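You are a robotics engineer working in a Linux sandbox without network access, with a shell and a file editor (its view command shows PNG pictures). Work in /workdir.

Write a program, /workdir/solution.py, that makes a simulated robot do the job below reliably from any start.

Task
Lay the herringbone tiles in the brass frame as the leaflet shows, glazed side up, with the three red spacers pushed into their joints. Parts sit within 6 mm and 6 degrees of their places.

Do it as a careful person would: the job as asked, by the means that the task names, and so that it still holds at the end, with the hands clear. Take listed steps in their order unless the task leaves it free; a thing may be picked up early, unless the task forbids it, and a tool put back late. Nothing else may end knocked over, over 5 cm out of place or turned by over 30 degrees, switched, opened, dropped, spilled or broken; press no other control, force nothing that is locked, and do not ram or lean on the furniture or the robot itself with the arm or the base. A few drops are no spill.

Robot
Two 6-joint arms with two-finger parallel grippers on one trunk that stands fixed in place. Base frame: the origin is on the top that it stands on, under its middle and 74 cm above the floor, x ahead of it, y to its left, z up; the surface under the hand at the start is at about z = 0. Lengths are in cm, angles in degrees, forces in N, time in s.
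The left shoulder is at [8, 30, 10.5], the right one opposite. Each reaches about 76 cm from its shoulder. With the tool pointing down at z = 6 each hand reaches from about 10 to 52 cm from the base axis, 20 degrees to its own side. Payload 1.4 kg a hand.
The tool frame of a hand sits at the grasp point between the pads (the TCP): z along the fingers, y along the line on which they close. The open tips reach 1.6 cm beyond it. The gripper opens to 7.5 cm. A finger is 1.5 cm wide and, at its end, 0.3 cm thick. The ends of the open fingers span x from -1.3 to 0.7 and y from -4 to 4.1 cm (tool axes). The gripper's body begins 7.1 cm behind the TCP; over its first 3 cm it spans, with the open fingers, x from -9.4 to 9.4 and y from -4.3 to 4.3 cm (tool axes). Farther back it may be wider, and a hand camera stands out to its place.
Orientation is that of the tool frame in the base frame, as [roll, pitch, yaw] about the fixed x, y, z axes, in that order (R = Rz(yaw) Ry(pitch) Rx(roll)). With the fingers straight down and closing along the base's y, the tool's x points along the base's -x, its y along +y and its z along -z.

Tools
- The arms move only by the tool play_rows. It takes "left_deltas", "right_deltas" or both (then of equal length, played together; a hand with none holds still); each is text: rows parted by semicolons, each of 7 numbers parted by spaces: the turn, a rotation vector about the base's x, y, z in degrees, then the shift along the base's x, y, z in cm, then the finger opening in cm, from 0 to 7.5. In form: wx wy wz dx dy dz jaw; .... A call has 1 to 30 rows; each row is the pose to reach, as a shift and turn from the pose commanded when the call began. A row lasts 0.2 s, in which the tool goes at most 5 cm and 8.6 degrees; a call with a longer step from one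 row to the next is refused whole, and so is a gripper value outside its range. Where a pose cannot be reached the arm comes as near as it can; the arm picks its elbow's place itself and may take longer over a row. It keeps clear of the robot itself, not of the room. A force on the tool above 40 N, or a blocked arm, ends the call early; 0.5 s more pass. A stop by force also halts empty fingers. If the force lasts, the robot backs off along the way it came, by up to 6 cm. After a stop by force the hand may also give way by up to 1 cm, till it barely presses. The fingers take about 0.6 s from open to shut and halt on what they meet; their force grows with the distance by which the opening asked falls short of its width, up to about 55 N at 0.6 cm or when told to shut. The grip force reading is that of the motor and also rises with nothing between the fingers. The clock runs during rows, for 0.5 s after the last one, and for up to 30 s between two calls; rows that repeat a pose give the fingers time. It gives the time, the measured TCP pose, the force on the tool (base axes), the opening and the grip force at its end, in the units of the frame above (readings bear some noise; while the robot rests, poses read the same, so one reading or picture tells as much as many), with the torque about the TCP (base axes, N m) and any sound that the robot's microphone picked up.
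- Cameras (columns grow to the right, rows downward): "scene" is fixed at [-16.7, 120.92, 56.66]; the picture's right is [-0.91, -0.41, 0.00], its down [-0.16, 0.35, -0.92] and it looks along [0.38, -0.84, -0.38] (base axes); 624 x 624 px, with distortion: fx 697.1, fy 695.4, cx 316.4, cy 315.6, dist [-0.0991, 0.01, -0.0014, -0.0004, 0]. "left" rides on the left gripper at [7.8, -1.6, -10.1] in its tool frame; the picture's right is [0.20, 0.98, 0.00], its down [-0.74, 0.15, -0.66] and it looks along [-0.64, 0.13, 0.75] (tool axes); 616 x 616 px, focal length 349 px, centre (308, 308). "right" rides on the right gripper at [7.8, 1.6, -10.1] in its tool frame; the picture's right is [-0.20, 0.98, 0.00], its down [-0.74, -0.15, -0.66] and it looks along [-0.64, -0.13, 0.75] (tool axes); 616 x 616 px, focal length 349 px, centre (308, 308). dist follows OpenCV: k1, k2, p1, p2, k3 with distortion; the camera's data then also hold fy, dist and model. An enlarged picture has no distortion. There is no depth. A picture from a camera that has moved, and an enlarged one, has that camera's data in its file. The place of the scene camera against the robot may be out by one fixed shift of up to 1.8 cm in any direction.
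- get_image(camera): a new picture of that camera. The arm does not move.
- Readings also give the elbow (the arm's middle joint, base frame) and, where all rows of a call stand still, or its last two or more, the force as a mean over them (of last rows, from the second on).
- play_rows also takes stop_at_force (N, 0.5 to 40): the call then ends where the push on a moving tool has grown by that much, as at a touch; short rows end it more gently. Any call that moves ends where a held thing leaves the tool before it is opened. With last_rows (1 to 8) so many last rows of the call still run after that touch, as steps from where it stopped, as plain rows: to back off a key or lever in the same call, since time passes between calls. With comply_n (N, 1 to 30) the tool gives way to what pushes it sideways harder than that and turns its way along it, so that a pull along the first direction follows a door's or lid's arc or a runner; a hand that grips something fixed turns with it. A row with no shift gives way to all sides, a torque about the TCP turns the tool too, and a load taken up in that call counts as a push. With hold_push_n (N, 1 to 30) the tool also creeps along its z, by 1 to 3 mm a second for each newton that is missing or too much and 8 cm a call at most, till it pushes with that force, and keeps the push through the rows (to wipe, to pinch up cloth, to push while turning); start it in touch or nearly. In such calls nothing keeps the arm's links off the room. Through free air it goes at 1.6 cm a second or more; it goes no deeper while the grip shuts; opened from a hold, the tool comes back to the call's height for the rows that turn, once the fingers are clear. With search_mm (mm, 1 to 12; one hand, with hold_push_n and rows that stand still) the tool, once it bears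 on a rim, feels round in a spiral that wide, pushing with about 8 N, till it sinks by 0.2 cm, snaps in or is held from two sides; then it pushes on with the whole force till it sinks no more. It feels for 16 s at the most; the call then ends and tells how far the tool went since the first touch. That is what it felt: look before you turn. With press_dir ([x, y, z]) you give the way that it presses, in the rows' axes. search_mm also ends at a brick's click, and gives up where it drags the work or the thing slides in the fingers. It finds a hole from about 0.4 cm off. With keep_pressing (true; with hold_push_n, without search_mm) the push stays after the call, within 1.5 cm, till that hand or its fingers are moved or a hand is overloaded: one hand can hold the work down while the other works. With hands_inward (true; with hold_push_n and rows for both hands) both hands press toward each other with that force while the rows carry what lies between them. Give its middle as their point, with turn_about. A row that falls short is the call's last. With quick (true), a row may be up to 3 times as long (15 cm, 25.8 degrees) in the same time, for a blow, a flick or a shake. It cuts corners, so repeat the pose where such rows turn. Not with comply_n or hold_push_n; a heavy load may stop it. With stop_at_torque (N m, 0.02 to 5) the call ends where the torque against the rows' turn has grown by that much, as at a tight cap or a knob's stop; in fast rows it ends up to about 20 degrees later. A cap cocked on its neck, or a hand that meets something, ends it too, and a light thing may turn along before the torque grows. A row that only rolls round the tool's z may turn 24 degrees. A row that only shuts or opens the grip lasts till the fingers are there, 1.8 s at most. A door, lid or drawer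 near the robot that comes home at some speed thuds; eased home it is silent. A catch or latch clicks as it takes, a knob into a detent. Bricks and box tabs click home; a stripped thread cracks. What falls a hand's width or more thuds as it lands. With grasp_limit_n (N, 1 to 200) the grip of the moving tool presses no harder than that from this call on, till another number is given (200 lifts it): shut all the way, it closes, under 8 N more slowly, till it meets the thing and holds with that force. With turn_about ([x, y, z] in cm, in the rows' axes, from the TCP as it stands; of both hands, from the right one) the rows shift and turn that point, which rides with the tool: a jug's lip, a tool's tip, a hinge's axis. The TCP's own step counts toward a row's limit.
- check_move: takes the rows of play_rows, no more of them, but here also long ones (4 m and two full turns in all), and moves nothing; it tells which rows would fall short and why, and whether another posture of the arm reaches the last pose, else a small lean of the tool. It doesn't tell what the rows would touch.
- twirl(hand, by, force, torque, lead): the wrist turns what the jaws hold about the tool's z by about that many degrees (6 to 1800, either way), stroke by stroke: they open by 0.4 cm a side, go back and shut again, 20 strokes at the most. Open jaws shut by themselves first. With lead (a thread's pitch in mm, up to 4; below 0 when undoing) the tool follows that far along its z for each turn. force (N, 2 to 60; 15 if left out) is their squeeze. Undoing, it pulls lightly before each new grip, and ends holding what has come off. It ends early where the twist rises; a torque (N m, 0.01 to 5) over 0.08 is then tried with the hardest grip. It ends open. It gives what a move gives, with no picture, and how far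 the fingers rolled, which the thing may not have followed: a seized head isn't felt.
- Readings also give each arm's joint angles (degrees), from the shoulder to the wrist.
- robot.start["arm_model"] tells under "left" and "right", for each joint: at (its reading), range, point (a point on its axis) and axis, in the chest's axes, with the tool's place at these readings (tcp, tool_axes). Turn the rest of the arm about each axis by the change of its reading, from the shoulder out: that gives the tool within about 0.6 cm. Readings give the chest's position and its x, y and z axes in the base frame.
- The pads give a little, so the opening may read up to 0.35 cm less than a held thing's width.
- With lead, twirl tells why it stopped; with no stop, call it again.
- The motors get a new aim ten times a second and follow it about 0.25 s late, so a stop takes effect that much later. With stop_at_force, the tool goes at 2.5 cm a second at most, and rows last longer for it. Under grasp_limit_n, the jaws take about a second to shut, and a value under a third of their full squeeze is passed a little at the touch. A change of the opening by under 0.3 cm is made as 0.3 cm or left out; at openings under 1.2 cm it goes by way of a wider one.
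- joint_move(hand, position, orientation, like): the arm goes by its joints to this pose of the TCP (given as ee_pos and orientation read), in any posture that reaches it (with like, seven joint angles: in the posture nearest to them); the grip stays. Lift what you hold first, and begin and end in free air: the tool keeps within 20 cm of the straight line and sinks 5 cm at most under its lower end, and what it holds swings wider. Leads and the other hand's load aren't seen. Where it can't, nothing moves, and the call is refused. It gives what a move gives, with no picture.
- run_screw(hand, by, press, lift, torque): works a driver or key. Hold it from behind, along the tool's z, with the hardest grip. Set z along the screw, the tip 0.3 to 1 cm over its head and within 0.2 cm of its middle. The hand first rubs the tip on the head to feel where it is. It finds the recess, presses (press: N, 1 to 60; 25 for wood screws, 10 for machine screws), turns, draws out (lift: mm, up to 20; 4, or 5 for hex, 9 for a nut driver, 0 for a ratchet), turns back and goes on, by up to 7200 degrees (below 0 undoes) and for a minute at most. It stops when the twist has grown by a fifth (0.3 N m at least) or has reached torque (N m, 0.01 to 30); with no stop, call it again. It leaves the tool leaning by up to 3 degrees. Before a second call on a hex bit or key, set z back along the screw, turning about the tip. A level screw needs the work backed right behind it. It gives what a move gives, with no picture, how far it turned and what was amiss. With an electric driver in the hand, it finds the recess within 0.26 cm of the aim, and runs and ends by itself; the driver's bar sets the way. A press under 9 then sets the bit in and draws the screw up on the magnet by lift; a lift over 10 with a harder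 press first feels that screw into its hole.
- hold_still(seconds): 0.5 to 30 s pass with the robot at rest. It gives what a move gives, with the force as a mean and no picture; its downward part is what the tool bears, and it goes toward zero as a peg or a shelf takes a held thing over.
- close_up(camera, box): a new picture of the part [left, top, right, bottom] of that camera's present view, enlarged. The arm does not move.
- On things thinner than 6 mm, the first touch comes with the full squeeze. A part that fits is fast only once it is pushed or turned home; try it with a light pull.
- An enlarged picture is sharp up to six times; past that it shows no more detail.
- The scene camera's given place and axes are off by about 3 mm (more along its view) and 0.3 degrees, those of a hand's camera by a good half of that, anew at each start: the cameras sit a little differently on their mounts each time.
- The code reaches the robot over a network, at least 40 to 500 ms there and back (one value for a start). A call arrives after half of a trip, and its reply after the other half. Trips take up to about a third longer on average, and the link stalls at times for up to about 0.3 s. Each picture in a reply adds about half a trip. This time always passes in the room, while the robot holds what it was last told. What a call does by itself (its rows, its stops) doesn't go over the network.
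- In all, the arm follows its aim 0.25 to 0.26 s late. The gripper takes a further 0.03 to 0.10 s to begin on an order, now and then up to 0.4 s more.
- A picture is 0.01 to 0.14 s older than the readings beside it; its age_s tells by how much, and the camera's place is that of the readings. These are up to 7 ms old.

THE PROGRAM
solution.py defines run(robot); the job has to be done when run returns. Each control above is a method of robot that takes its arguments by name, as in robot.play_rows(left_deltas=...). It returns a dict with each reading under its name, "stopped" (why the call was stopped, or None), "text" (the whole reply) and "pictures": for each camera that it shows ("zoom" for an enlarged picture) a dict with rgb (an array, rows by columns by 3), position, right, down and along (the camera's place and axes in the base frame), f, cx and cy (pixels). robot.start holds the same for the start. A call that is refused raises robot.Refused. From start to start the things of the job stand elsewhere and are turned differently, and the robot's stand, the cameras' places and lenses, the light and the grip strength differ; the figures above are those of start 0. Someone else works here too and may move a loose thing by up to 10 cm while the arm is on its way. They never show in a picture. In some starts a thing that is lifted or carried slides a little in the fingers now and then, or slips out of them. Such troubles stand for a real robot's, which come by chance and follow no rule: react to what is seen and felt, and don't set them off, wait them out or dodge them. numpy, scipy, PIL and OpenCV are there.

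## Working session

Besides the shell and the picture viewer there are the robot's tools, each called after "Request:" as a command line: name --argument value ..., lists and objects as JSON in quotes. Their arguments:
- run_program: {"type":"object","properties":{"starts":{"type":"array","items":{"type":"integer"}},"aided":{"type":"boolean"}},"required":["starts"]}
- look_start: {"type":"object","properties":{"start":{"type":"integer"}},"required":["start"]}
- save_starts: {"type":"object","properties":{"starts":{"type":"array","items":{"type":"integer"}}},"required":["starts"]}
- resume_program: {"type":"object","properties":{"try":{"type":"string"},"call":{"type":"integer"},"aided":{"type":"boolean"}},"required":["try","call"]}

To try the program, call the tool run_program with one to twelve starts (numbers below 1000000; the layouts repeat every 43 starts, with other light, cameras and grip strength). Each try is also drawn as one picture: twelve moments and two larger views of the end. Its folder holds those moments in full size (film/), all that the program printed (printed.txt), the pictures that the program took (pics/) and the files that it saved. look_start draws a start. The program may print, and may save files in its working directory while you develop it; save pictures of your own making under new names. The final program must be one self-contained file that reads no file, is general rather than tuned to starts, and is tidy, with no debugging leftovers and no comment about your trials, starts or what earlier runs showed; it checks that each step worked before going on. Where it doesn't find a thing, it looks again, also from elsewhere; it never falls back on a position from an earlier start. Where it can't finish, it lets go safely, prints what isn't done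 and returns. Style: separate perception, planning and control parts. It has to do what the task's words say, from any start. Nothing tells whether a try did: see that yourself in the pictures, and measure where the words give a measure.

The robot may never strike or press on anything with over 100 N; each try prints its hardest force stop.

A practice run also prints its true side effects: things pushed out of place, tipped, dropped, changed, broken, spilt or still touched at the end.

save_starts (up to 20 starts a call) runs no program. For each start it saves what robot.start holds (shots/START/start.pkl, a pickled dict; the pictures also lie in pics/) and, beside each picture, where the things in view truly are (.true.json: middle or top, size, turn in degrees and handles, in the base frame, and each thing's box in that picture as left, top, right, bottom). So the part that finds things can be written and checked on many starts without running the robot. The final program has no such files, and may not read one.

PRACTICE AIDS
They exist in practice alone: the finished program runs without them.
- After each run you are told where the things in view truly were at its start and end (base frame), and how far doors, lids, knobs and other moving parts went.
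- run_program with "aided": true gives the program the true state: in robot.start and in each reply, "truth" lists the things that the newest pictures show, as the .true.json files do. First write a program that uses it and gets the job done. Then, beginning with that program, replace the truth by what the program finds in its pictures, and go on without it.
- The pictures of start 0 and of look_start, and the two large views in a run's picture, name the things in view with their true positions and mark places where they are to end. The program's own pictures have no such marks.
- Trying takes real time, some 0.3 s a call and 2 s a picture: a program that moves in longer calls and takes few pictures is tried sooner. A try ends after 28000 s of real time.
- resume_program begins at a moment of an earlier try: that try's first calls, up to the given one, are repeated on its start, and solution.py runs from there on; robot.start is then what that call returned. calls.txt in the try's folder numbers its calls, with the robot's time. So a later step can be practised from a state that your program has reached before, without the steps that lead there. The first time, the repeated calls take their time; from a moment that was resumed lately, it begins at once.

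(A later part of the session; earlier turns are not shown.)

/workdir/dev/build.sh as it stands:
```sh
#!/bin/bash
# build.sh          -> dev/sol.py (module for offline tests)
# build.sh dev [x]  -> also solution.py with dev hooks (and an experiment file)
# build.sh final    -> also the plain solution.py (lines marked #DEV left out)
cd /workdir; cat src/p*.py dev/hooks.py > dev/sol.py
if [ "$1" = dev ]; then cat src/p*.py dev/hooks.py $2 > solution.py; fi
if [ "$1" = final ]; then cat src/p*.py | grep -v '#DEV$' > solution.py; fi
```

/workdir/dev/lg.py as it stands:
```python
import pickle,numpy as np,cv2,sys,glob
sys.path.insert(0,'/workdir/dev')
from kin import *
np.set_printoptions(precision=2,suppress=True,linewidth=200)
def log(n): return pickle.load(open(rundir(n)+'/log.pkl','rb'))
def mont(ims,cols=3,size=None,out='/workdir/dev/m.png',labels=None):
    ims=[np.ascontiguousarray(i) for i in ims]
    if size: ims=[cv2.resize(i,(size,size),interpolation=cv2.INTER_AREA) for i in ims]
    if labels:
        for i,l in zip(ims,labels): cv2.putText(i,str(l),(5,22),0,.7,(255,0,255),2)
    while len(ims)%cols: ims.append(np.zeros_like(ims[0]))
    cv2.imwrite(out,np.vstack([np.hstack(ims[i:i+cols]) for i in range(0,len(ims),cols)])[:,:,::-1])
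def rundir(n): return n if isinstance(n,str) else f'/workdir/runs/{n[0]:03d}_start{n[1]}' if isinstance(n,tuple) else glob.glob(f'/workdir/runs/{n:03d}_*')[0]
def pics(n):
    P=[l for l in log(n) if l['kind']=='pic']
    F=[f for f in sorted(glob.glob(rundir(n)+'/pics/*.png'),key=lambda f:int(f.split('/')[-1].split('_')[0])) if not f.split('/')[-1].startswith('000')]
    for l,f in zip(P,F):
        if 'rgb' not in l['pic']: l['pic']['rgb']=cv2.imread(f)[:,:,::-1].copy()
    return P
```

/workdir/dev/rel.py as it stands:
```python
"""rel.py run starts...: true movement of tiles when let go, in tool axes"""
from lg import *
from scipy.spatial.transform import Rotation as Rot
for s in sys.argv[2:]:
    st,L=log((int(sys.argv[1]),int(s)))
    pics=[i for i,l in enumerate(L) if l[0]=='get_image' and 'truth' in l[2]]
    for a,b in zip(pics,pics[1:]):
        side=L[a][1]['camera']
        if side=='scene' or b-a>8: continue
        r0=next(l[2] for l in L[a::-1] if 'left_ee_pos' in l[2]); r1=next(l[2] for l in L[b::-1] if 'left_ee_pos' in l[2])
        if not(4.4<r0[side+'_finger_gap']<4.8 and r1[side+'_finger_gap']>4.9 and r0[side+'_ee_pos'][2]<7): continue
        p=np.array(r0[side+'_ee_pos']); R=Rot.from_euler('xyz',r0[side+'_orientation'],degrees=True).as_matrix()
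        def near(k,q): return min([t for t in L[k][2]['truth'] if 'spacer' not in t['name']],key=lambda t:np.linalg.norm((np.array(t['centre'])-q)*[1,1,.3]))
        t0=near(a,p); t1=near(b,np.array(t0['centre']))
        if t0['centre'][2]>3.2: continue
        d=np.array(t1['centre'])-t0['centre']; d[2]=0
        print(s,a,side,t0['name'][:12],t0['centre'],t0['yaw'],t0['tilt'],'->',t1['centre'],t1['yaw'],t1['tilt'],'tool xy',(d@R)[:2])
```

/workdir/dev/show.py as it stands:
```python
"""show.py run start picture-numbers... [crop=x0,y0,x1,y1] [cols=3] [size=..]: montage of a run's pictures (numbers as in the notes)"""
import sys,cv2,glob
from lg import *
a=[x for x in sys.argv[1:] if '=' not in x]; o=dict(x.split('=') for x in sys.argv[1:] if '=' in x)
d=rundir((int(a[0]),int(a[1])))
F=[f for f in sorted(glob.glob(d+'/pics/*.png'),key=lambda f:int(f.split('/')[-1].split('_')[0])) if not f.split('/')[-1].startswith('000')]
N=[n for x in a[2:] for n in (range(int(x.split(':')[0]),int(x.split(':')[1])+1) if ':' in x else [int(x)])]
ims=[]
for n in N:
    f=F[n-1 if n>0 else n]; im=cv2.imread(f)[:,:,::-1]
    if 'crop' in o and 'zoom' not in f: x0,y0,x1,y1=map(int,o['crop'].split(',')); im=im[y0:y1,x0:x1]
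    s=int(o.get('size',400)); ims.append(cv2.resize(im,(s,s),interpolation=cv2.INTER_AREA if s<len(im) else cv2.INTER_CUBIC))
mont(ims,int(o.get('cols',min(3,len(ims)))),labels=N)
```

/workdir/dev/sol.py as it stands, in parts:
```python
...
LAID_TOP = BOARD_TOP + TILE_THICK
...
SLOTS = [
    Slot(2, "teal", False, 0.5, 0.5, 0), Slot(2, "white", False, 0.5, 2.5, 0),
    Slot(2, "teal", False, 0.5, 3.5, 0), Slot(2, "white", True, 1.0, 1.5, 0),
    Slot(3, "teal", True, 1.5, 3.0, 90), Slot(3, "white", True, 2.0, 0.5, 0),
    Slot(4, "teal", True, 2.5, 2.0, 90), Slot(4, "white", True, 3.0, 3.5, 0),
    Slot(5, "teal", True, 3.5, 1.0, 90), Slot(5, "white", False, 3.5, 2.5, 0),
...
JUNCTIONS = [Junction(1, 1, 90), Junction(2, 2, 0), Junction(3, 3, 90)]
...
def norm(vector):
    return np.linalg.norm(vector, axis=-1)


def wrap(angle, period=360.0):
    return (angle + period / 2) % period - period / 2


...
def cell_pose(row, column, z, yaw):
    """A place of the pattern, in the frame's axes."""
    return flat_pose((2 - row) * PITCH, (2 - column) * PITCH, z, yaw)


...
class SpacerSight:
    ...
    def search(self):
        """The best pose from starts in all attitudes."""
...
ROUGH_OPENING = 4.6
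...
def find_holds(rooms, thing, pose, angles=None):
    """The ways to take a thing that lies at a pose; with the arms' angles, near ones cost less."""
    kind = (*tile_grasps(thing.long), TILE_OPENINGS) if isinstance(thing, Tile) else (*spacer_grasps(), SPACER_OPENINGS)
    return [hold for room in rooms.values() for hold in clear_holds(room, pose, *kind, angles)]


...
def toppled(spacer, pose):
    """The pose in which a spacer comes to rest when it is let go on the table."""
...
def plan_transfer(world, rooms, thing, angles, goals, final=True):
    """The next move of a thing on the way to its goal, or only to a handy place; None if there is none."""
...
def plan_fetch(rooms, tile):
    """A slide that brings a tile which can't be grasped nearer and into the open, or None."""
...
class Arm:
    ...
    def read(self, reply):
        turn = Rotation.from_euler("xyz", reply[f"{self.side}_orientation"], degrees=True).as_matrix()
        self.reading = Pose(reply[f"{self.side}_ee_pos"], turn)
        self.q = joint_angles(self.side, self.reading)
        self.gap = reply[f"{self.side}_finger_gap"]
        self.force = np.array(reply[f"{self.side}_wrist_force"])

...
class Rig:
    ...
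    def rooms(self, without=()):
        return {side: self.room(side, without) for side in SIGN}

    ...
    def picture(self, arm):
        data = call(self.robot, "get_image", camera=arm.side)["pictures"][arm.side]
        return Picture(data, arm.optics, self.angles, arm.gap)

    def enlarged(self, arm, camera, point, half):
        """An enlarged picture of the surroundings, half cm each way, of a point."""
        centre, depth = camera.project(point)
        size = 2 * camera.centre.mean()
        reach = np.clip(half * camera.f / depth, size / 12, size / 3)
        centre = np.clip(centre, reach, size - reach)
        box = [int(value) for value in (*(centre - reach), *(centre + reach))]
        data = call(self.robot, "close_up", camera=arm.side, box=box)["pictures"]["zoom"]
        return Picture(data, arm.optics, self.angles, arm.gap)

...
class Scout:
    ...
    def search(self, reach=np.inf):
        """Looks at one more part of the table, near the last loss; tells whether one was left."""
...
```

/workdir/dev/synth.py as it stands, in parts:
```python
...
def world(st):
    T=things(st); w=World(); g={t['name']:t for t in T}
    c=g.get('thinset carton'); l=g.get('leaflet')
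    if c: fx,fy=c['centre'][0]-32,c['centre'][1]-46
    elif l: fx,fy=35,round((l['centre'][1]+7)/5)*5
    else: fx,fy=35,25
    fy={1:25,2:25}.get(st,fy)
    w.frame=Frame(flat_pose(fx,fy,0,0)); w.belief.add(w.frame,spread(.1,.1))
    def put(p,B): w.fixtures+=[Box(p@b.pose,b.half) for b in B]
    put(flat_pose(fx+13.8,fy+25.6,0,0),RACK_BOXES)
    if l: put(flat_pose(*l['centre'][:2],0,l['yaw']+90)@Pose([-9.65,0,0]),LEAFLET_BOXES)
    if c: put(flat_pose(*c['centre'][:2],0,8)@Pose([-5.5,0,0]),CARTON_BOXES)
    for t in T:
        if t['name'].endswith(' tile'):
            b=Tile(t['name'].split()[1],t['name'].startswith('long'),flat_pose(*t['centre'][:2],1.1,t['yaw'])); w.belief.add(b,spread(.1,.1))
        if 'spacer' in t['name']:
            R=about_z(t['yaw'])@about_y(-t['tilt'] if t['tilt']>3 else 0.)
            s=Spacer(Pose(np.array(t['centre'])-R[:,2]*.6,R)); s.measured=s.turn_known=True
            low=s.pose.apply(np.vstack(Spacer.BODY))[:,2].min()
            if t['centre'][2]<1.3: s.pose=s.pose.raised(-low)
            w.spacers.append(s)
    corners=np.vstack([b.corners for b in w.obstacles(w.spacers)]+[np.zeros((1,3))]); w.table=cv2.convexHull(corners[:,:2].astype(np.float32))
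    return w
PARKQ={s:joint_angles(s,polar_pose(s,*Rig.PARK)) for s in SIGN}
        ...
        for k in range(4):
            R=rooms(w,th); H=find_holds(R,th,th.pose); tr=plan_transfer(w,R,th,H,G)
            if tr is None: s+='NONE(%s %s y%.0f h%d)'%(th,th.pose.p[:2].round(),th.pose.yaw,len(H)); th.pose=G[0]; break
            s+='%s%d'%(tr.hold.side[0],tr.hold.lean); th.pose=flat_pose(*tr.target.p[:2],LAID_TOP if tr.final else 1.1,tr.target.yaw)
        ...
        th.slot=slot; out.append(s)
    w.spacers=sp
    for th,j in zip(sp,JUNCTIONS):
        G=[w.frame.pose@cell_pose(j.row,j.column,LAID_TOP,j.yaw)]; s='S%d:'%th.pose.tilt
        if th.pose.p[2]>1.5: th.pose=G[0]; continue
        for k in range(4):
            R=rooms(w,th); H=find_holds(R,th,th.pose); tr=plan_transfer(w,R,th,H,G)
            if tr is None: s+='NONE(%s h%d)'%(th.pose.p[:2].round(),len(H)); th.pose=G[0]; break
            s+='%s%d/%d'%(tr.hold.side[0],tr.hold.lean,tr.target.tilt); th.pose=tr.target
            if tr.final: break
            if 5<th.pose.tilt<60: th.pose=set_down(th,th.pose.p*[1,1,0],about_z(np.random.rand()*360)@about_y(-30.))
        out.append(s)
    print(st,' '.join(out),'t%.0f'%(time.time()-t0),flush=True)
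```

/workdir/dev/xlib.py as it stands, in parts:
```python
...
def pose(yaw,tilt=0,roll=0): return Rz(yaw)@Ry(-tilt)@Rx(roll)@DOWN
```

```bash
cd /workdir/dev; python - <<'EOF'
s=open('synth.py').read()
i=s.index("    w.spacers=sp\n")
s=s[:i].replace("R=rooms(w,th); H=find_holds(R,th,th.pose); tr=plan_transfer(w,R,th,H,G)\n            if tr is None: s+='NONE(%s %s y%.0f h%d)'%(th,th.pose.p[:2].round(),th.pose.yaw,len(H)); th.pose=G[0]; break",
"""R=rooms(w,th); tr=plan_transfer(w,R,th,PARKQ,G)
            if tr is None:
                sl=plan_fetch(R,th)
                if sl: s+='F'; th.pose=sl.target; continue
                s+='NONE(%s %s y%.0f)'%(th,th.pose.p[:2].round(),th.pose.yaw); th.pose=G[0]; break""")+'''    w.spacers=sp
    for th,j in zip(sp,JUNCTIONS):
        G=[w.frame.pose@cell_pose(j.row,j.column,LAID_TOP,j.yaw)]; s='S%d:'%th.pose.tilt
        if th.pose.p[2]>1.5: th.pose=G[0]; continue
        for k in range(5):
            R=rooms(w,th); tr=plan_transfer(w,R,th,PARKQ,G)
            if tr is None: s+='NONE(%s)'%th.pose.p.round(); break
            s+='%s%d%s'%(tr.hold.side[0],tr.hold.lean,'R'*(tr.hold.opening==ROUGH_OPENING))
            if tr.final: break
            th.pose=toppled(th,tr.target); s+='>%d,'%th.pose.tilt
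        th.pose=G[0]; out.append(s)
    print(st,' '.join(out),'%.0fs'%(time.time()-t0),flush=True)
'''
open('synth.py','w').write(s)
EOF
python -c "import sol"; python -m pyflakes sol.py 2>&1 | head -5; (OMP_NUM_THREADS=1 python synth.py 0 22 > /tmp/s1.txt 2>&1 &  OMP_NUM_THREADS=1 python synth.py 22 43 > /tmp/s2.txt 2>&1; wait); cat /tmp/s1.txt /tmp/s2.txt | cut -c1-220
```

```text
python3.13: No module named pyflakes
0 l0 l16 l8 l8 l0 r-22 l0 r0 l40l0 r8 S0:l0 S29:l0 1s
1 l0 r32l0 l0 l0 l0 l0 l0 r-22 l0 S0:l0 S29:l0>30,l0 1s
2 l0 l16 l0 l8 l0 l16 l0 l0 Fl0 l24 1s
3 r0 r0 r16 r0 r0 r8 r8 r16 l24 r0 S0:r0 S29:l30>30,r0 S108:r68>30,r15 3s
4 l0 l16 l0 l0 l0 l24 l0 l16 l0 r16 S0:l-30 S29:l0 S29:l15 1s
5 l8 r16 l16 l8 l8 r24 l0 r0 l0 S0:l-15 1s
6 l24 r0 r8 r24 r0 r16 r0 l8 r0 S0:r0 S30:r30>30,r0 S29:l42>30,r0 2s
7 NONE(square teal tile [66. -3.] y-144) r0 l0r0 r0 r16 r0 r8 r0 r8 r8 S0:r0 1s
8 l16 r8 l0r8 l16 l24 r8 r8 r0 l0 r0 S0:l30>30,l-15 S29:l15 S29:l15 2s
9 l0 l8 l8 l24 l24 r0l0 l8 l0 r16 S0:l15 S29:l0 1s
10 l32l0 r32l0 l0 l16 NONE(long teal tile [36. 32.] y175) l8 l0 l-10 l0 r0l16 S46:l0 S29:l-15 3s
11 l0 r0l8 l16 l8 l-10 l0 l8 l0 l8 r16 S0:l0 S29:l0 1s
12 l16 r8 Fl16r8 r8 r16 r8 l8 r0 l0 r0 S0:l15 S108:l78>30,r0 S30:l15 2s
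13 r8 r8 r24 r0 r0 r24 r0 r0 r24 r16 S0:r30>30,r15 S108:l-70>30,r0 S29:l30>30,r0 4s
14 l8 r16 l24 l8 FNONE(long teal tile [10.  9.] y-93) r-22 r40r8 r0 l0 r0 S0:l0 S8:l0 S108:l78>30,l15 2s
15 l0 r0 l8 r0 l0 r16 l-10 r8 l0 r0 S46:l0 1s
16 r8 r0 l0r0 r8 r0 r0 FFl24 r0 r0 S0:r-30 1s
17 r8 r0 l0r0 r0 r0 r0 Fr16 r8 l24 r0 S0:r-30 S29:l68>30,r0 S29:r0 2s
18 l24 r8 r8 r8 r8 r0 Fl24 r16 l8 r24 1s
19 l24 r16 l16 l8 l8 r24 l0 r0 l0 r0 S0:l0 1s
20 l16 r8 l0r8 r8 l24 r8 l8 r0 l0 r0 S59:r-15>30,r15 S108:l22R>109,l78>30,r0 S30:l15 4s
21 l24 r8 l24r0 r8 l40r0 r0 r16 r0 l8 r0 S0:l-30 S108:l-70>30,l-30 S29:r0 2s
22 Fl32r0 r8 r24 r0 r0 r0 r0 r0 r16 r8 S0:l0>30,r-30 S8:l15>30,r15 2s
23 l16 r8 l24r8 r8 l24 r8 l8 r16 l0 r0 S0:l15 1s
24 r16 r0 r24 r0 r0 r0 r-22 r0 r24 r0 S108:r22R>109,l-70>30,r15 S0:r0 2s
25 l24 r0 l0r0 r0 r0 r0 r-10 r8 l-10r0 r0 S0:l-15 S29:l42>30,r0 S108:l-70>30,r0 3s
26 l24 r16 l16 l8 l16 r-22 l0 r0 l0 r0 S0:l-30 1s
27 r0 r24 l16r0 r0 r16 r0 r8 r0 l24 r0 S0:r0 S29:r0 1s
28 Fl24 r8 l0r16 r8 l16 r-10r8 Fl-22l8 r-10 l0 r0 S0:l-15 S29:r0 2s
29 l32l8 r16 l16 r24 l16 l16 l16 r0 l8 r0 S0:l15 S29:l30>30,l15 S0:l0 2s
30 l16 r8 l0r8 r24 l24 r8 l8 r8 l0 r0 S0:l15 S29:r0 1s
31 l40l16 r8 l8r8 r8 l24 r8 l8 r0 l0 r8 S108:l90>30,r0 2s
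32 r8 r0 r0 r0 r0 r0 r-10 r0 l24 r8 S108:l30R>109,r78>30,r-15 S30:l42>30,r0 4s
33 l16 r8 l0r0 r8 r0 r8 l8 r8 l0 r0 S29:l15 S30:l15 1s
34 l16 r8 r8 l24 r8 r0 r8 l0 r0 S0:l-15 S108:l90>30,r0 1s
35 l16 r8 l0r8 r8 r8 r0l8 l8 r8 l0 r0 S0:l15 S30:l-30 S55:r0 1s
36 l0 l24 Fl24 l0 l-22 l0 l8 l32l0 S108:l90>30,l15 S29:l0 S108:l37R>109,l78>30,l15 4s
37 l8 r16 l16 l24 l-10l8 r24 l0 r-22 l16 r0 S0:l15 S108:l22R>109,l78>30,r0 2s
38 r8 r0 r0 r0 r16 r0 r0 r-10 l24 r0 S0:l0>30,r-15 1s
39 l40l0 l24 l0 l8 l0 l0 l16 r-22 l8 l0 S0:l30>30,l15 S29:l42>30,l15 2s
40 l8 r16 l16 r24 l8 r24 l0 r0 l8 r0 S0:l0 S29:l0 1s
41 l8 l8 l0 l0 l0 l8 l0 l16 l24 S108:l90>30,l15 S29:l30>30,l0 2s
42 Fr24 r0 Fl24r0 r0 r0 r0 r24 r0 r16 r8 S0:r0 S30:l0>30,r15 2s
```

```bash
cd /workdir/dev; cat > score.py <<'EOF'
"""score.py run [starts]: true outcome of aided runs, and a compact summary"""
from lg import *
import sol, re
from sol import SLOTS, JUNCTIONS, cell_pose, LAID_TOP, wrap
run=int(sys.argv[1]); dirs=sorted(glob.glob('/workdir/runs/%03d_start*'%run),key=lambda d:int(d.split('start')[-1]))
if sys.argv[2:]: dirs=[d for d in dirs if d.split('start')[-1] in sys.argv[2:]]
for d in dirs:
    try: st,L=log(d)
    except Exception as e: print(d,'no log'); continue
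    N=open(d+'/notes.txt').read().split('\n'); t=[l[2]['time_s'] for l in L if 'time_s' in l[2]][-1]
    head='%s t=%.0f calls %d pics %d nudges %d staged %d fetch %d search %d pecks %d'%(d.split('/')[-1],t,len(L),sum(l[0] in('get_image','close_up') for l in L),sum('NUDGE' in n for n in N),sum('STAGED' in n for n in N),sum('FETCH' in n for n in N),sum('] search' in n for n in N),sum('insert: down -0.3' in n for n in N))
    last={}
    for r in [st]+[l[2] for l in L]:
        for x in r.get('truth',[]): last[x['name']]=x
    if last:
        tiles=[x for x in last.values() if x['name'].endswith(' tile') or re.search(r' tile \d+$',x['name']) or ('tile' in x['name'] and ('teal' in x['name'] or 'white' in x['name']))]
        T={}
        for r in [l[2] for l in L if 'truth' in l[2]][-12:][::-1]:
            for x in r['truth']:
                if ('teal' in x['name'] or 'white' in x['name'] or ('spacer' in x['name'] and 'rack' not in x['name'])) and not any(np.linalg.norm(np.array(x['centre'])-y['centre'])<1.5 and y['name']==x['name'] for y in T.values()): T[len(T)]=x
        c=last.get('thinset carton'); P=np.array([x['centre'] for x in T.values() if 'spacer' not in x['name'] and abs(x['centre'][2]-1.85)<.1])
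        first=next((x for r in [st]+[l[2] for l in L] for x in r.get('truth',[]) if x['name']=='thinset carton'),None)
        f=np.array([first['centre'][0]-32,first['centre'][1]-46,0]) if first else None
        if f is not None:
            W=[]
            for p in SLOTS+JUNCTIONS:
                g=cell_pose(p.row,p.column,0,p.yaw).p+f; tile=p in SLOTS
                C=[x for x in T.values() if (p.colour in x['name'] and x['name'].startswith('long')==p.long if tile else 'spacer' in x['name'])]
                x=min(C,key=lambda x:np.linalg.norm((np.array(x['centre'])-g)[:2]),default=None)
                if x is None: W.append((99,99,99,99)); continue
                W.append((np.linalg.norm((np.array(x['centre'])-g)[:2]),abs(wrap(x['yaw']-p.yaw,(180 if p.long else 90) if tile else 90)),x['tilt'],x['centre'][2]))
            W=np.array(W); ok=(W[:,0]<.6)&(W[:,1]<6)&(W[:,2]<6)
            head+='\n    %s tiles %d (max %.2f cm %.1f deg) spacers %d (max %.2f cm %.1f deg tilt %.0f z %s)'%('OK  ' if ok.all() else 'FAIL',ok[:10].sum(),W[:10,0].max(),W[:10,1].max(),ok[10:].sum(),W[10:,0].max(),W[10:,1].max(),W[10:,2].max(),W[10:,3])
    print(head)
    S=[n.replace('SETBACK ','')[:150] for n in N if 'SETBACK' in n or 'CRASH' in n]
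    for n in S[:10]: print('     ',n)
    if len(S)>10: print('      ... %d in all'%len(S))
EOF
python score.py 13; ./build.sh dev
```

```text
013_start4 t=1004 calls 804 pics 279 nudges 0 staged 0 fetch 0 search 58 pecks 0
    FAIL tiles 7 (max 15.45 cm 2.0 deg) spacers 0 (max 32.72 cm 36.0 deg tilt 30 z [1.2 1.2 1.2])
      [52 p26] the spacer doesn't show where it was
      [82 p35] the square teal tile doesn't show under the fingers
      [155 p63] the square teal tile doesn't show where it was
      [209 p79] the fingers met something on their way down to the square teal tile
      [279 p100] the square teal tile doesn't show under the fingers
      [284 p102] the square teal tile doesn't show under the fingers
      [289 p104] the square teal tile doesn't show under the fingers
      [294 p106] the square teal tile doesn't show under the fingers
      [299 p108] the square teal tile doesn't show under the fingers
      [304 p110] the square teal tile doesn't show under the fingers
      ... 47 in all
013_start8 t=1999 calls 1464 pics 429 nudges 0 staged 0 fetch 0 search 1 pecks 4
    OK   tiles 10 (max 0.25 cm 3.0 deg) spacers 3 (max 0.22 cm 2.0 deg tilt 0 z [3. 3. 3.])
      [267 p95] the square teal tile doesn't show under the fingers
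      [272 p97] the square teal tile doesn't show under the fingers
      [277 p99] the square teal tile doesn't show under the fingers
      [282 p101] the square teal tile doesn't show under the fingers
      [287 p103] the square teal tile doesn't show under the fingers
      [292 p105] the square teal tile doesn't show under the fingers
      [297 p107] the square teal tile doesn't show under the fingers
      [302 p109] the square teal tile doesn't show under the fingers
      [314 p113] the square teal tile doesn't show where it was
      [368 p128] the fingers didn't close on the long teal tile
      ... 34 in all
```

Request:
run_program --starts '[0,4,8,3]' --aided true

```text
start 0: the program ran to its end; ended at 981 s after 709 calls; force stops 0; side effects: none; picture: runs/016_start0/film.png
truly, at the start (base frame, cm): long teal tile middle [62.9, 27.7, 0.6], turned 134.0 degrees; long teal tile middle [32.5, 39.9, 0.6], turned 6.0 degrees; long teal tile middle [19.0, 40.9, 0.6], turned -16.0 degrees; square teal tile middle [35.4, 49.1, 0.6], turned 7.0 degrees; square teal tile middle [27.5, 53.5, 0.6], turned -87.0 degrees; long white tile middle [26.3, -7.1, 0.6], turned -23.0 degrees; long white tile middle [23.7, -18.0, 0.6], turned -175.0 degrees; long white tile middle [41.7, -32.7, 0.6], turned -104.0 degrees; square white tile middle [36.9, -7.8, 0.6], turned 178.0 degrees; square white tile middle [36.2, -21.6, 0.6], turned -72.0 degrees; red tile spacer middle [38.5, 33.7, 1.4], turned 172.0 degrees; red tile spacer middle [32.6, 14.7, 2.7], turned -2.0 degrees; red tile spacer middle [42.0, -5.4, 1.2], turned 22.0 degrees; leaflet middle [58.8, -1.5, 13.3], turned -88.0 degrees; thinset carton middle [62.0, 56.0, 7.0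], turned -82.0 degrees
truly, at the end (base frame, cm): long teal tile middle [62.9, 27.7, 0.6], turned 134.0 degrees; long teal tile middle [32.7, 4.9, 1.8], turned -91.0 degrees; long teal tile middle [27.5, 10.4, 1.8], turned -91.0 degrees; square teal tile middle [37.7, 17.2, 1.8], turned 0.0 degrees; square teal tile middle [37.7, 2.4, 1.8], turned -89.0 degrees; long white tile middle [35.3, 12.4, 1.8], turned 0.0 degrees; long white tile middle [25.1, 2.3, 1.8], turned -179.0 degrees; long white tile middle [30.1, 17.7, 1.8], turned 179.0 degrees; square white tile middle [37.7, 7.4, 1.8], turned 179.0 degrees; red tile spacer middle [38.5, 33.7, 1.4], turned 172.0 degrees; red tile spacer middle [30.5, 29.8, 1.2], turned 30.0 degrees; red tile spacer middle [12.4, -7.5, 1.4], turned 175.0 degrees
Not done: the teal tile at row 0.5, column 3.5; the teal tile at row 3.5, column 1.0; the white tile at row 3.5, column 2.5; the spacer at row 1, column 1; the spacer at row 2, column 2; the spacer at row 3, column 3. Last trouble: no clear way for the right arm.
calls 709 pictures 246 cpu 153 setbacks 46 nudges 16

start 4: the program ran to its end; ended at 798 s after 681 calls; force stops 0; side effects: none; picture: runs/016_start4/film.png
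truly, at the start (base frame, cm): long teal tile middle [11.5, 50.2, 0.6], turned 145.0 degrees; long teal tile middle [28.1, 61.1, 0.6], turned -82.0 degrees; long teal tile middle [17.6, 66.6, 0.6], turned -86.0 degrees; square teal tile middle [30.9, 41.9, 0.6], turned 157.0 degrees; square teal tile middle [37.1, 59.2, 0.6], turned -64.0 degrees; long white tile middle [31.2, 1.4, 0.6], turned -98.0 degrees; long white tile middle [4.8, 12.9, 0.6], turned 33.0 degrees; long white tile middle [24.7, -12.9, 0.6], turned -17.0 degrees; square white tile middle [40.1, -2.1, 0.6], turned 100.0 degrees; square white tile middle [36.9, -11.7, 0.6], turned -74.0 degrees; red tile spacer middle [48.0, 58.9, 1.4], turned 23.0 degrees; red tile spacer middle [21.1, 47.4, 1.2], turned -54.0 degrees; red tile spacer middle [9.2, 46.2, 1.2], turned -131.0 degrees; leaflet middle [59.5, 12.9, 13.3], turned -88.0 degrees; thinset carton middle [62.0, 66.0, 7.0], turned -82.0 degrees
truly, at the end (base frame, cm): long teal tile middle [22.4, 25.1, 1.8], turned 90.0 degrees; long teal tile middle [32.5, 14.8, 1.8], turned 90.0 degrees; long teal tile middle [27.4, 20.0, 1.8], turned 90.0 degrees; square teal tile middle [37.7, 27.6, 1.8], turned 91.0 degrees; square teal tile middle [37.3, 12.4, 1.8], turned -90.0 degrees; long white tile middle [35.1, 22.4, 1.8], turned -1.0 degrees; long white tile middle [24.9, 12.4, 1.8], turned 0.0 degrees; long white tile middle [30.0, 27.6, 1.8], turned 0.0 degrees; square white tile middle [37.6, 17.5, 1.8], turned 90.0 degrees; square white tile middle [22.3, 17.5, 1.8], turned -90.0 degrees; red tile spacer middle [30.0, 19.9, 3.0], turned -90.0 degrees; red tile spacer middle [35.1, 25.0, 3.0], turned 0.0 degrees; red tile spacer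 middle [24.8, 14.9, 3.0], turned 0.0 degrees
Done: the ten tiles are laid and the three spacers are in their joints.
calls 681 pictures 201 cpu 84 setbacks 4 nudges 6

start 8: the program ran to its end; ended at 1536 s after 1202 calls; force stops 0; side effects: none; picture: runs/016_start8/film.png
truly, at the start (base frame, cm): long teal tile middle [18.5, 11.9, 0.6], turned 16.0 degrees; long teal tile middle [38.4, 18.6, 0.6], turned 5.0 degrees; long teal tile middle [31.1, 32.0, 0.6], turned -86.0 degrees; square teal tile middle [46.2, 35.8, 0.6], turned -152.0 degrees; square teal tile middle [42.6, 27.2, 0.6], turned -26.0 degrees; long white tile middle [11.8, -5.1, 0.6], turned -80.0 degrees; long white tile middle [21.6, -37.7, 0.6], turned -12.0 degrees; long white tile middle [47.5, -39.7, 0.6], turned -90.0 degrees; square white tile middle [36.3, -42.9, 0.6], turned -21.0 degrees; square white tile middle [47.0, -24.0, 0.6], turned -159.0 degrees; red tile spacer middle [57.1, 22.2, 1.4], turned 34.0 degrees; red tile spacer middle [27.5, 42.4, 1.2], turned 69.0 degrees; red tile spacer middle [39.8, 11.8, 1.2], turned -116.0 degrees; thinset carton middle [67.0, 41.0, 7.0], turned -82.0 degrees; leaflet middle [63.6, -8.8, 13.3], turned -91.0 degrees
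truly, at the end (base frame, cm): long teal tile middle [37.6, -10.0, 1.8], turned 90.0 degrees; long teal tile middle [32.6, -4.9, 1.8], turned -92.0 degrees; square teal tile middle [42.6, -12.5, 1.8], turned -178.0 degrees; square teal tile middle [42.8, 2.8, 1.8], turned -90.0 degrees; long white tile middle [35.2, 2.8, 1.8], turned 0.0 degrees; long white tile middle [30.1, -12.7, 1.8], turned 1.0 degrees; long white tile middle [40.3, -2.3, 1.8], turned 0.0 degrees; square white tile middle [27.3, -7.6, 1.8], turned 1.0 degrees; square white tile middle [42.6, -7.5, 1.8], turned -178.0 degrees; red tile spacer middle [35.1, -4.9, 3.0], turned -92.0 degrees; red tile spacer middle [29.9, -10.1, 3.0], turned 2.0 degrees; red tile spacer middle [40.3, 0.3, 3.0], turned 1.0 degrees; toe kick clip middle [14.6, 79.9, 1.2], turned -84.0 degrees; toe kick clip middle [5.1, 80.0, 1.2], turned -90.0 degrees
Done: the ten tiles are laid and the three spacers are in their joints.
calls 1202 pictures 370 cpu 187 setbacks 7 nudges 14

start 3: the program ran to its end; ended at 2724 s after 2376 calls; force stops 0; side effects: none; picture: runs/016_start3/film.png
truly, at the start (base frame, cm): long teal tile middle [36.8, 18.4, 0.6], turned -59.0 degrees; long teal tile middle [25.0, -2.2, 0.6], turned -1.0 degrees; long teal tile middle [16.7, 13.2, 0.6], turned 101.0 degrees; square teal tile middle [40.6, -2.4, 0.6], turned -62.0 degrees; square teal tile middle [41.7, 6.0, 0.6], turned -164.0 degrees; long white tile middle [30.3, -42.9, 0.6], turned -145.0 degrees; long white tile middle [30.8, -73.6, 0.6], turned 159.0 degrees; long white tile middle [41.2, -59.2, 0.6], turned 118.0 degrees; square white tile middle [13.6, -54.1, 0.6], turned -24.0 degrees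; square white tile middle [16.3, -37.7, 0.6], turned -85.0 degrees; red tile spacer middle [36.2, -10.6, 1.4], turned -159.0 degrees; red tile spacer middle [32.3, 6.6, 1.2], turned -179.0 degrees; red tile spacer middle [17.7, 4.7, 1.2], turned 155.0 degrees; leaflet middle [63.3, -39.1, 13.3], turned -90.0 degrees; thinset carton middle [67.0, 21.0, 7.0], turned -82.0 degrees
truly, at the end (base frame, cm): long teal tile middle [27.4, -19.9, 1.8], turned -90.0 degrees; long teal tile middle [37.5, -30.3, 1.8], turned 89.0 degrees; long teal tile middle [32.5, -25.1, 1.8], turned 91.0 degrees; square teal tile middle [42.8, -17.2, 1.8], turned -89.0 degrees; square teal tile middle [42.7, -32.8, 1.8], turned -179.0 degrees; long white tile middle [40.3, -22.5, 1.8], turned -180.0 degrees; long white tile middle [29.9, -32.8, 1.8], turned -180.0 degrees; long white tile middle [35.0, -17.5, 1.8], turned -177.0 degrees; square white tile middle [27.4, -27.6, 1.8], turned 180.0 degrees; square white tile middle [42.7, -28.0, 1.8], turned -89.0 degrees; red tile spacer middle [40.3, -20.0, 3.0], turned 0.0 degrees; red tile spacer middle [35.0, -25.0, 3.0], turned -91.0 degrees; red tile spacer middle [30.0, -30.2, 3.0], turned -1.0 degrees
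Done: the ten tiles are laid and the three spacers are in their joints.
calls 2376 pictures 764 cpu 326 setbacks 33 nudges 33
```

```bash
cd /workdir/dev; python score.py 16; grep -E "SETBACK|NUDGE|nudged|PLACED|STAGED|PUT AWAY|FETCH" ../runs/016_start0/notes.txt | cut -c1-170 | head -60
```

```text
016_start0 t=965 calls 709 pics 246 nudges 16 staged 2 fetch 0 search 39 pecks 0
    FAIL tiles 8 (max 15.35 cm 1.0 deg) spacers 0 (max 19.81 cm 30.0 deg tilt 30 z [1.2 1.2 1.4])
      [93 p36] the square teal tile doesn't show under the fingers
      [98 p38] the square teal tile doesn't show under the fingers
      [101 p39] the square teal tile doesn't show where it was
      [108 p42] the square teal tile doesn't show under the fingers
      [113 p44] the square teal tile doesn't show under the fingers
      [455 p142] the long teal tile doesn't show under the fingers
      [460 p144] the long teal tile doesn't show under the fingers
      [519 p165] the long teal tile doesn't show where it was
      [556 p181] the long teal tile doesn't show where it was
      [565 p185] the long teal tile doesn't show where it was
      ... 46 in all
016_start3 t=2724 calls 2376 pics 764 nudges 33 staged 4 fetch 3 search 45 pecks 12
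    OK   tiles 10 (max 0.45 cm 3.0 deg) spacers 3 (max 0.22 cm 1.0 deg tilt 0 z [3. 3. 3.])
      [158 p53] the square teal tile can't be laid as it is held
      [451 p149] the long teal tile can't be laid as it is held
      [508 p164] the long white tile doesn't show where it was
      [561 p187] the long white tile doesn't show where it was
      [586 p196] the fingers didn't close on the long white tile
      [634 p215] the long teal tile doesn't show where it was
      [646 p221] the long white tile doesn't show where it was
      [688 p238] the long teal tile doesn't show where it was
      [717 p250] the long teal tile doesn't show where it was
      [774 p266] the square white tile can't be laid as it is held
      ... 33 in all
016_start4 t=797 calls 681 pics 201 nudges 6 staged 1 fetch 0 search 0 pecks 3
    OK   tiles 10 (max 0.35 cm 1.0 deg) spacers 3 (max 0.10 cm 0.0 deg tilt 0 z [3. 3. 3.])
      [249 p76] the long teal tile can't be laid as it is held
      [405 p113] the long white tile can't be laid as it is held
      [424 p117] the fingers met something on their way down to the long white tile
      [481 p130] the long teal tile doesn't show where it was
016_start8 t=1536 calls 1202 pics 370 nudges 14 staged 2 fetch 1 search 0 pecks 8
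    OK   tiles 10 (max 0.25 cm 2.0 deg) spacers 3 (max 0.28 cm 2.0 deg tilt 0 z [3. 3. 3.])
      [552 p158] the square white tile can't be laid as it is held
      [584 p168] the long teal tile doesn't show where it was
      [635 p186] the square white tile can't be laid as it is held
      [713 p205] the square teal tile doesn't show under the fingers
      [728 p209] the fingers met something on their way down to the spacer
      [1045 p312] the spacer doesn't show between the fingers
      [1110 p334] the long white tile doesn't show under the fingers
[66 p28] STAGED spacer [30.16 29.87  0.72] 31.6
[89 p34] PLACED square teal tile [ 0.16 -0.53  0.    0.02 -0.11 -0.35]
[89 p34] NUDGE square teal tile [ 0.16 -0.53  0.    0.02 -0.11 -0.35] [-0.16  0.53 -0.   -0.02  0.11  0.35] 0.0
[93 p36] SETBACK the square teal tile doesn't show under the fingers
[94 p36] NUDGE square teal tile [ 0.17 -0.53  0.01  0.02 -0.11 -0.39] [-0.17  0.53 -0.01 -0.02  0.11  0.39] 0.25
[98 p38] SETBACK the square teal tile doesn't show under the fingers
[99 p38] NUDGE square teal tile [  0.43  -0.6   -0.29  -0.68 -10.37   6.05] [-0.43  0.6   0.29  0.7  10.37 -6.05] 0.25
[101 p39] SETBACK the square teal tile doesn't show where it was
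[101 p39] NUDGE square teal tile [ 0.1  -0.48  0.01  0.04 -0.11 -0.44] [-0.1   0.48 -0.01 -0.04  0.11  0.44] 0.6
[108 p42] SETBACK the square teal tile doesn't show under the fingers
[109 p42] NUDGE square teal tile [ 0.14 -0.49  0.    0.04 -0.1  -0.5 ] [-0.14  0.49 -0.   -0.03  0.1   0.5 ] 0.6
[113 p44] SETBACK the square teal tile doesn't show under the fingers
[153 p54] PLACED square white tile [ 0.05  0.01  0.01  0.05 -0.13  0.31]
[177 p60] PLACED square teal tile [ 0.12  0.03  0.01  0.05 -0.14  1.  ]
[218 p69] PLACED long white tile [ 0.11 -0.18  0.01  0.05 -0.16 -0.39]
[240 p75] PLACED long teal tile [-0.05 -0.05  0.   -0.16 -0.04  0.16]
[291 p86] PLACED long white tile [-0.1  -0.39  0.01  0.04 -0.17  0.4 ]
[291 p86] NUDGE long white tile [-0.1  -0.39  0.01  0.04 -0.17  0.4 ] [ 0.16  0.35 -0.01 -0.04  0.17 -0.79] 0.0
[328 p101] nudged [-0.02 -0.27  0.    0.01 -0.18  0.3 ]
[328 p101] NUDGE long white tile [-0.02 -0.27  0.    0.01 -0.18  0.3 ] [ 0.07  0.23 -0.   -0.01  0.18 -0.66] 0.0
[364 p116] nudged [ 0.02 -0.18  0.   -0.02 -0.18  0.32]
[402 p125] PLACED long teal tile [ 0.12 -0.02  0.   -0.19 -0.02 -0.19]
[402 p125] NUDGE long white tile [-0.06 -0.18  0.05  0.   -0.26  0.39] [ 0.12  0.18 -0.05 -0.    0.26 -1.09] 0.0
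[423 p133] nudged [ 0.03 -0.03  0.   -0.   -0.19 -0.1 ]
[445 p138] PLACED long white tile [ 0.03 -0.07  0.25  2.05 -0.53  0.99]
[445 p138] NUDGE long teal tile [ 0.79  0.04  0.   -0.22 -0.   -0.93] [ 0.06 -0.8  -0.    0.    0.22  0.82] 0.0
[455 p142] SETBACK the long teal tile doesn't show under the fingers
[456 p142] NUDGE long teal tile [ 0.39 -0.28 -0.02  7.43 -0.55 -1.48] [-0.26 -0.37  0.02 -0.54 -7.43  1.36] 0.3847679220708309
[460 p144] SETBACK the long teal tile doesn't show under the fingers
[461 p144] NUDGE long teal tile [ 0.37 -0.04  0.01 -0.2  -0.03 -1.04] [-0.02 -0.34 -0.01 -0.02  0.2   0.92] 0.25
[478 p150] nudged [ 0.48  0.08  0.21 -1.1   0.58 -0.86]
[478 p150] NUDGE long teal tile [ 0.48  0.08  0.21 -1.1   0.58 -0.86] [ 0.1  -0.43 -0.21  0.58  1.1   0.73] 0.25
[495 p156] nudged [ 0.53  0.08  0.25 -0.26  1.09 -1.34]
[495 p156] NUDGE long teal tile [ 0.53  0.08  0.25 -0.26  1.09 -1.34] [ 0.1  -0.48 -0.25  1.1   0.26  1.21] 0.25
[512 p162] nudged [ 0.49  0.02  0.13  0.03  1.75 -1.51]
[519 p165] SETBACK the long teal tile doesn't show where it was
[519 p165] NUDGE long white tile [ 0.08 -0.16  0.05  0.01 -0.25 -0.17] [-0.07  0.07 -0.05  0.    0.25 -2.56] 0.0
[554 p180] nudged [ 0.17 -0.18  0.    0.03 -0.25 -0.47]
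[554 p180] NUDGE long teal tile [ 0.15 -0.03  0.16 -0.28  0.49 -1.22] [ 0.   -0.23 -0.16  0.49  0.28  2.37] 0.15226127910475207
[556 p181] SETBACK the long teal tile doesn't show where it was
[556 p181] NUDGE long teal tile [ 0.08 -0.31  0.16  8.78  3.12 -2.67] [-0.28 -0.15 -0.16  3.23 -8.74  3.81] 0.7166666666666667
[565 p185] SETBACK the long teal tile doesn't show where it was
[577 p191] SETBACK the long teal tile doesn't show where it was
[604 p199] STAGED spacer [11.82 -8.03  0.97] 0.99
[606 p200] SETBACK there is no way to take the long teal tile
[608 p201] SETBACK there is no way to take the long teal tile
[610 p202] SETBACK there is no way to take the long teal tile
[612 p203] SETBACK there is no way to take the long teal tile
[614 p204] SETBACK there is no way to take the long teal tile
[616 p205] SETBACK there is no way to take the long teal tile
[618 p206] SETBACK there is no way to take the long teal tile
[621 p207] SETBACK there is no way to take the long teal tile
[624 p208] SETBACK there is no way to take the long teal tile
[626 p209] SETBACK there is no way to take the long teal tile
[628 p210] SETBACK there is no way to take the long teal tile
[630 p211] SETBACK there is no way to take the long teal tile
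[632 p212] SETBACK there is no way to take the long teal tile
[634 p213] SETBACK there is no way to take the long teal tile
[637 p214] SETBACK there is no way to take the long teal tile
[639 p215] SETBACK there is no way to take the long teal tile
```

```bash
cd /workdir/dev; sed -n '/^\[6[6-9] /,/^\[99 /p' ../runs/016_start0/notes.txt | cut -c1-200; python rel.py 16 0 4; python show.py 16 0 31:36 cols=3 size=500
```

```text
[66 p28] STAGED spacer [30.16 29.87  0.72] 31.6
[66 p28] STEP 3
[68 p29] plan square teal tile [35.19 49.02  1.1 ] 0 left 0.0 6.4 0.02 True [37.38 17.36  2.82] 0.0
[71 p29] pick: down [ 0.04 -0.01  0.01] [-0.36 -0.08 -0.09] [-0.2 -0.4 -0.1]
[72 p29] pick: shut [0.06 0.02 0.09] [-0.16 -0.16  0.01] 4.69
[76 p30] held True [-0.09  0.05  0.92] [-0.98  0.61 -0.08] residual [-0.04  0.22  0.04  0.25  0.06 -0.25]
[78 p31] held True [-0.11  0.05  0.93] [-1.44  0.24 -0.16] residual [-0.09  0.28 -0.01  0.27  0.04 -0.16]
[78 p31] lay: align 3.85 [ 0.18 -0.11  0.01] [-0.67  0.44 -0.07] [0.12 0.05 0.25]
[82 p32] held True [-0.1   0.05  0.92] [-1.43  0.34 -0.16] residual [-0.08  0.15 -0.05  0.26  0.04 -0.25]
[82 p32] lay: align 3.85 [-0.01  0.06 -0.01] [ 0.01 -0.11 -0.15] [-0.01  0.01  0.06]
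[84 p33] held True [-0.09  0.05  0.9 ] [-1.46  0.33 -0.2 ] residual [-0.07  0.14 -0.04  0.22  0.03 -0.23]
[84 p33] lay: align 2.65 [-0.04  0.05 -0.12] [ 0.   -0.02 -0.21] [-0.05  0.01 -0.07]
[89 p34] PLACED square teal tile [ 0.16 -0.53  0.    0.02 -0.11 -0.35]
[89 p34] STEP 4
[89 p34] NUDGE square teal tile [ 0.16 -0.53  0.    0.02 -0.11 -0.35] [-0.16  0.53 -0.   -0.02  0.11  0.35] 0.0
[93 p36] SETBACK the square teal tile doesn't show under the fingers
[94 p36] STEP 5
[94 p36] NUDGE square teal tile [ 0.17 -0.53  0.01  0.02 -0.11 -0.39] [-0.17  0.53 -0.01 -0.02  0.11  0.39] 0.25
[98 p38] SETBACK the square teal tile doesn't show under the fingers
[99 p38] STEP 6
0 83 left square teal  [37.8, 17.6, 2.5] 0.0 0 -> [37.7, 17.1, 1.8] 0.0 0 tool xy [ 0.09 -0.5 ]
0 146 left square white [37.7, 7.5, 1.8] -180.0 1 -> [37.7, 7.5, 1.8] -180.0 0 tool xy [0. 0.]
0 171 left square teal  [37.6, 2.4, 2.9] -90.0 0 -> [37.7, 2.4, 1.8] -89.0 0 tool xy [-0.1  0. ]
0 234 left long teal ti [32.5, 5.0, 2.8] -90.0 1 -> [32.5, 4.9, 1.8] -90.0 0 tool xy [-0.1  0. ]
0 396 left long teal ti [27.4, 10.1, 2.5] -90.0 1 -> [27.5, 10.1, 1.8] -90.0 0 tool xy [0.  0.1]
0 439 right long white t [25.1, 2.4, 2.4] -179.0 1 -> [25.1, 2.3, 1.8] -179.0 0 tool xy [ 0.  -0.1]
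4 55 left square teal  [37.7, 27.7, 2.5] 90.0 1 -> [37.6, 27.6, 1.8] 90.0 0 tool xy [ 0.1 -0.1]
4 88 left square white [37.6, 17.2, 2.1] 89.0 0 -> [37.3, 17.3, 1.8] 90.0 0 tool xy [ 0.1 -0.3]
4 153 left square teal  [37.5, 12.4, 2.3] -90.0 1 -> [37.2, 12.4, 1.8] -91.0 0 tool xy [ 0.  -0.3]
4 230 left long white t [35.0, 22.4, 2.6] -1.0 1 -> [35.0, 22.4, 1.8] -1.0 0 tool xy [0. 0.]
4 300 left long teal ti [32.5, 14.9, 2.6] 90.0 0 -> [32.4, 14.9, 1.8] 90.0 0 tool xy [ 0.  -0.1]
4 330 left long white t [30.1, 27.6, 2.4] 0.0 1 -> [30.1, 27.6, 1.8] 0.0 0 tool xy [0. 0.]
4 356 left long teal ti [27.5, 20.1, 2.2] 90.0 1 -> [27.5, 20.0, 1.8] 90.0 0 tool xy [-0.1 -0. ]
4 446 right long white t [24.9, 12.4, 2.3] 0.0 1 -> [24.9, 12.4, 1.8] 0.0 0 tool xy [0. 0.]
4 473 left long teal ti [22.4, 25.1, 2.8] 90.0 1 -> [22.4, 25.1, 1.8] 90.0 0 tool xy [0. 0.]
4 502 right square white [22.4, 17.5, 2.7] -90.0 1 -> [22.3, 17.5, 1.8] -90.0 0 tool xy [-0.   0.1]
```

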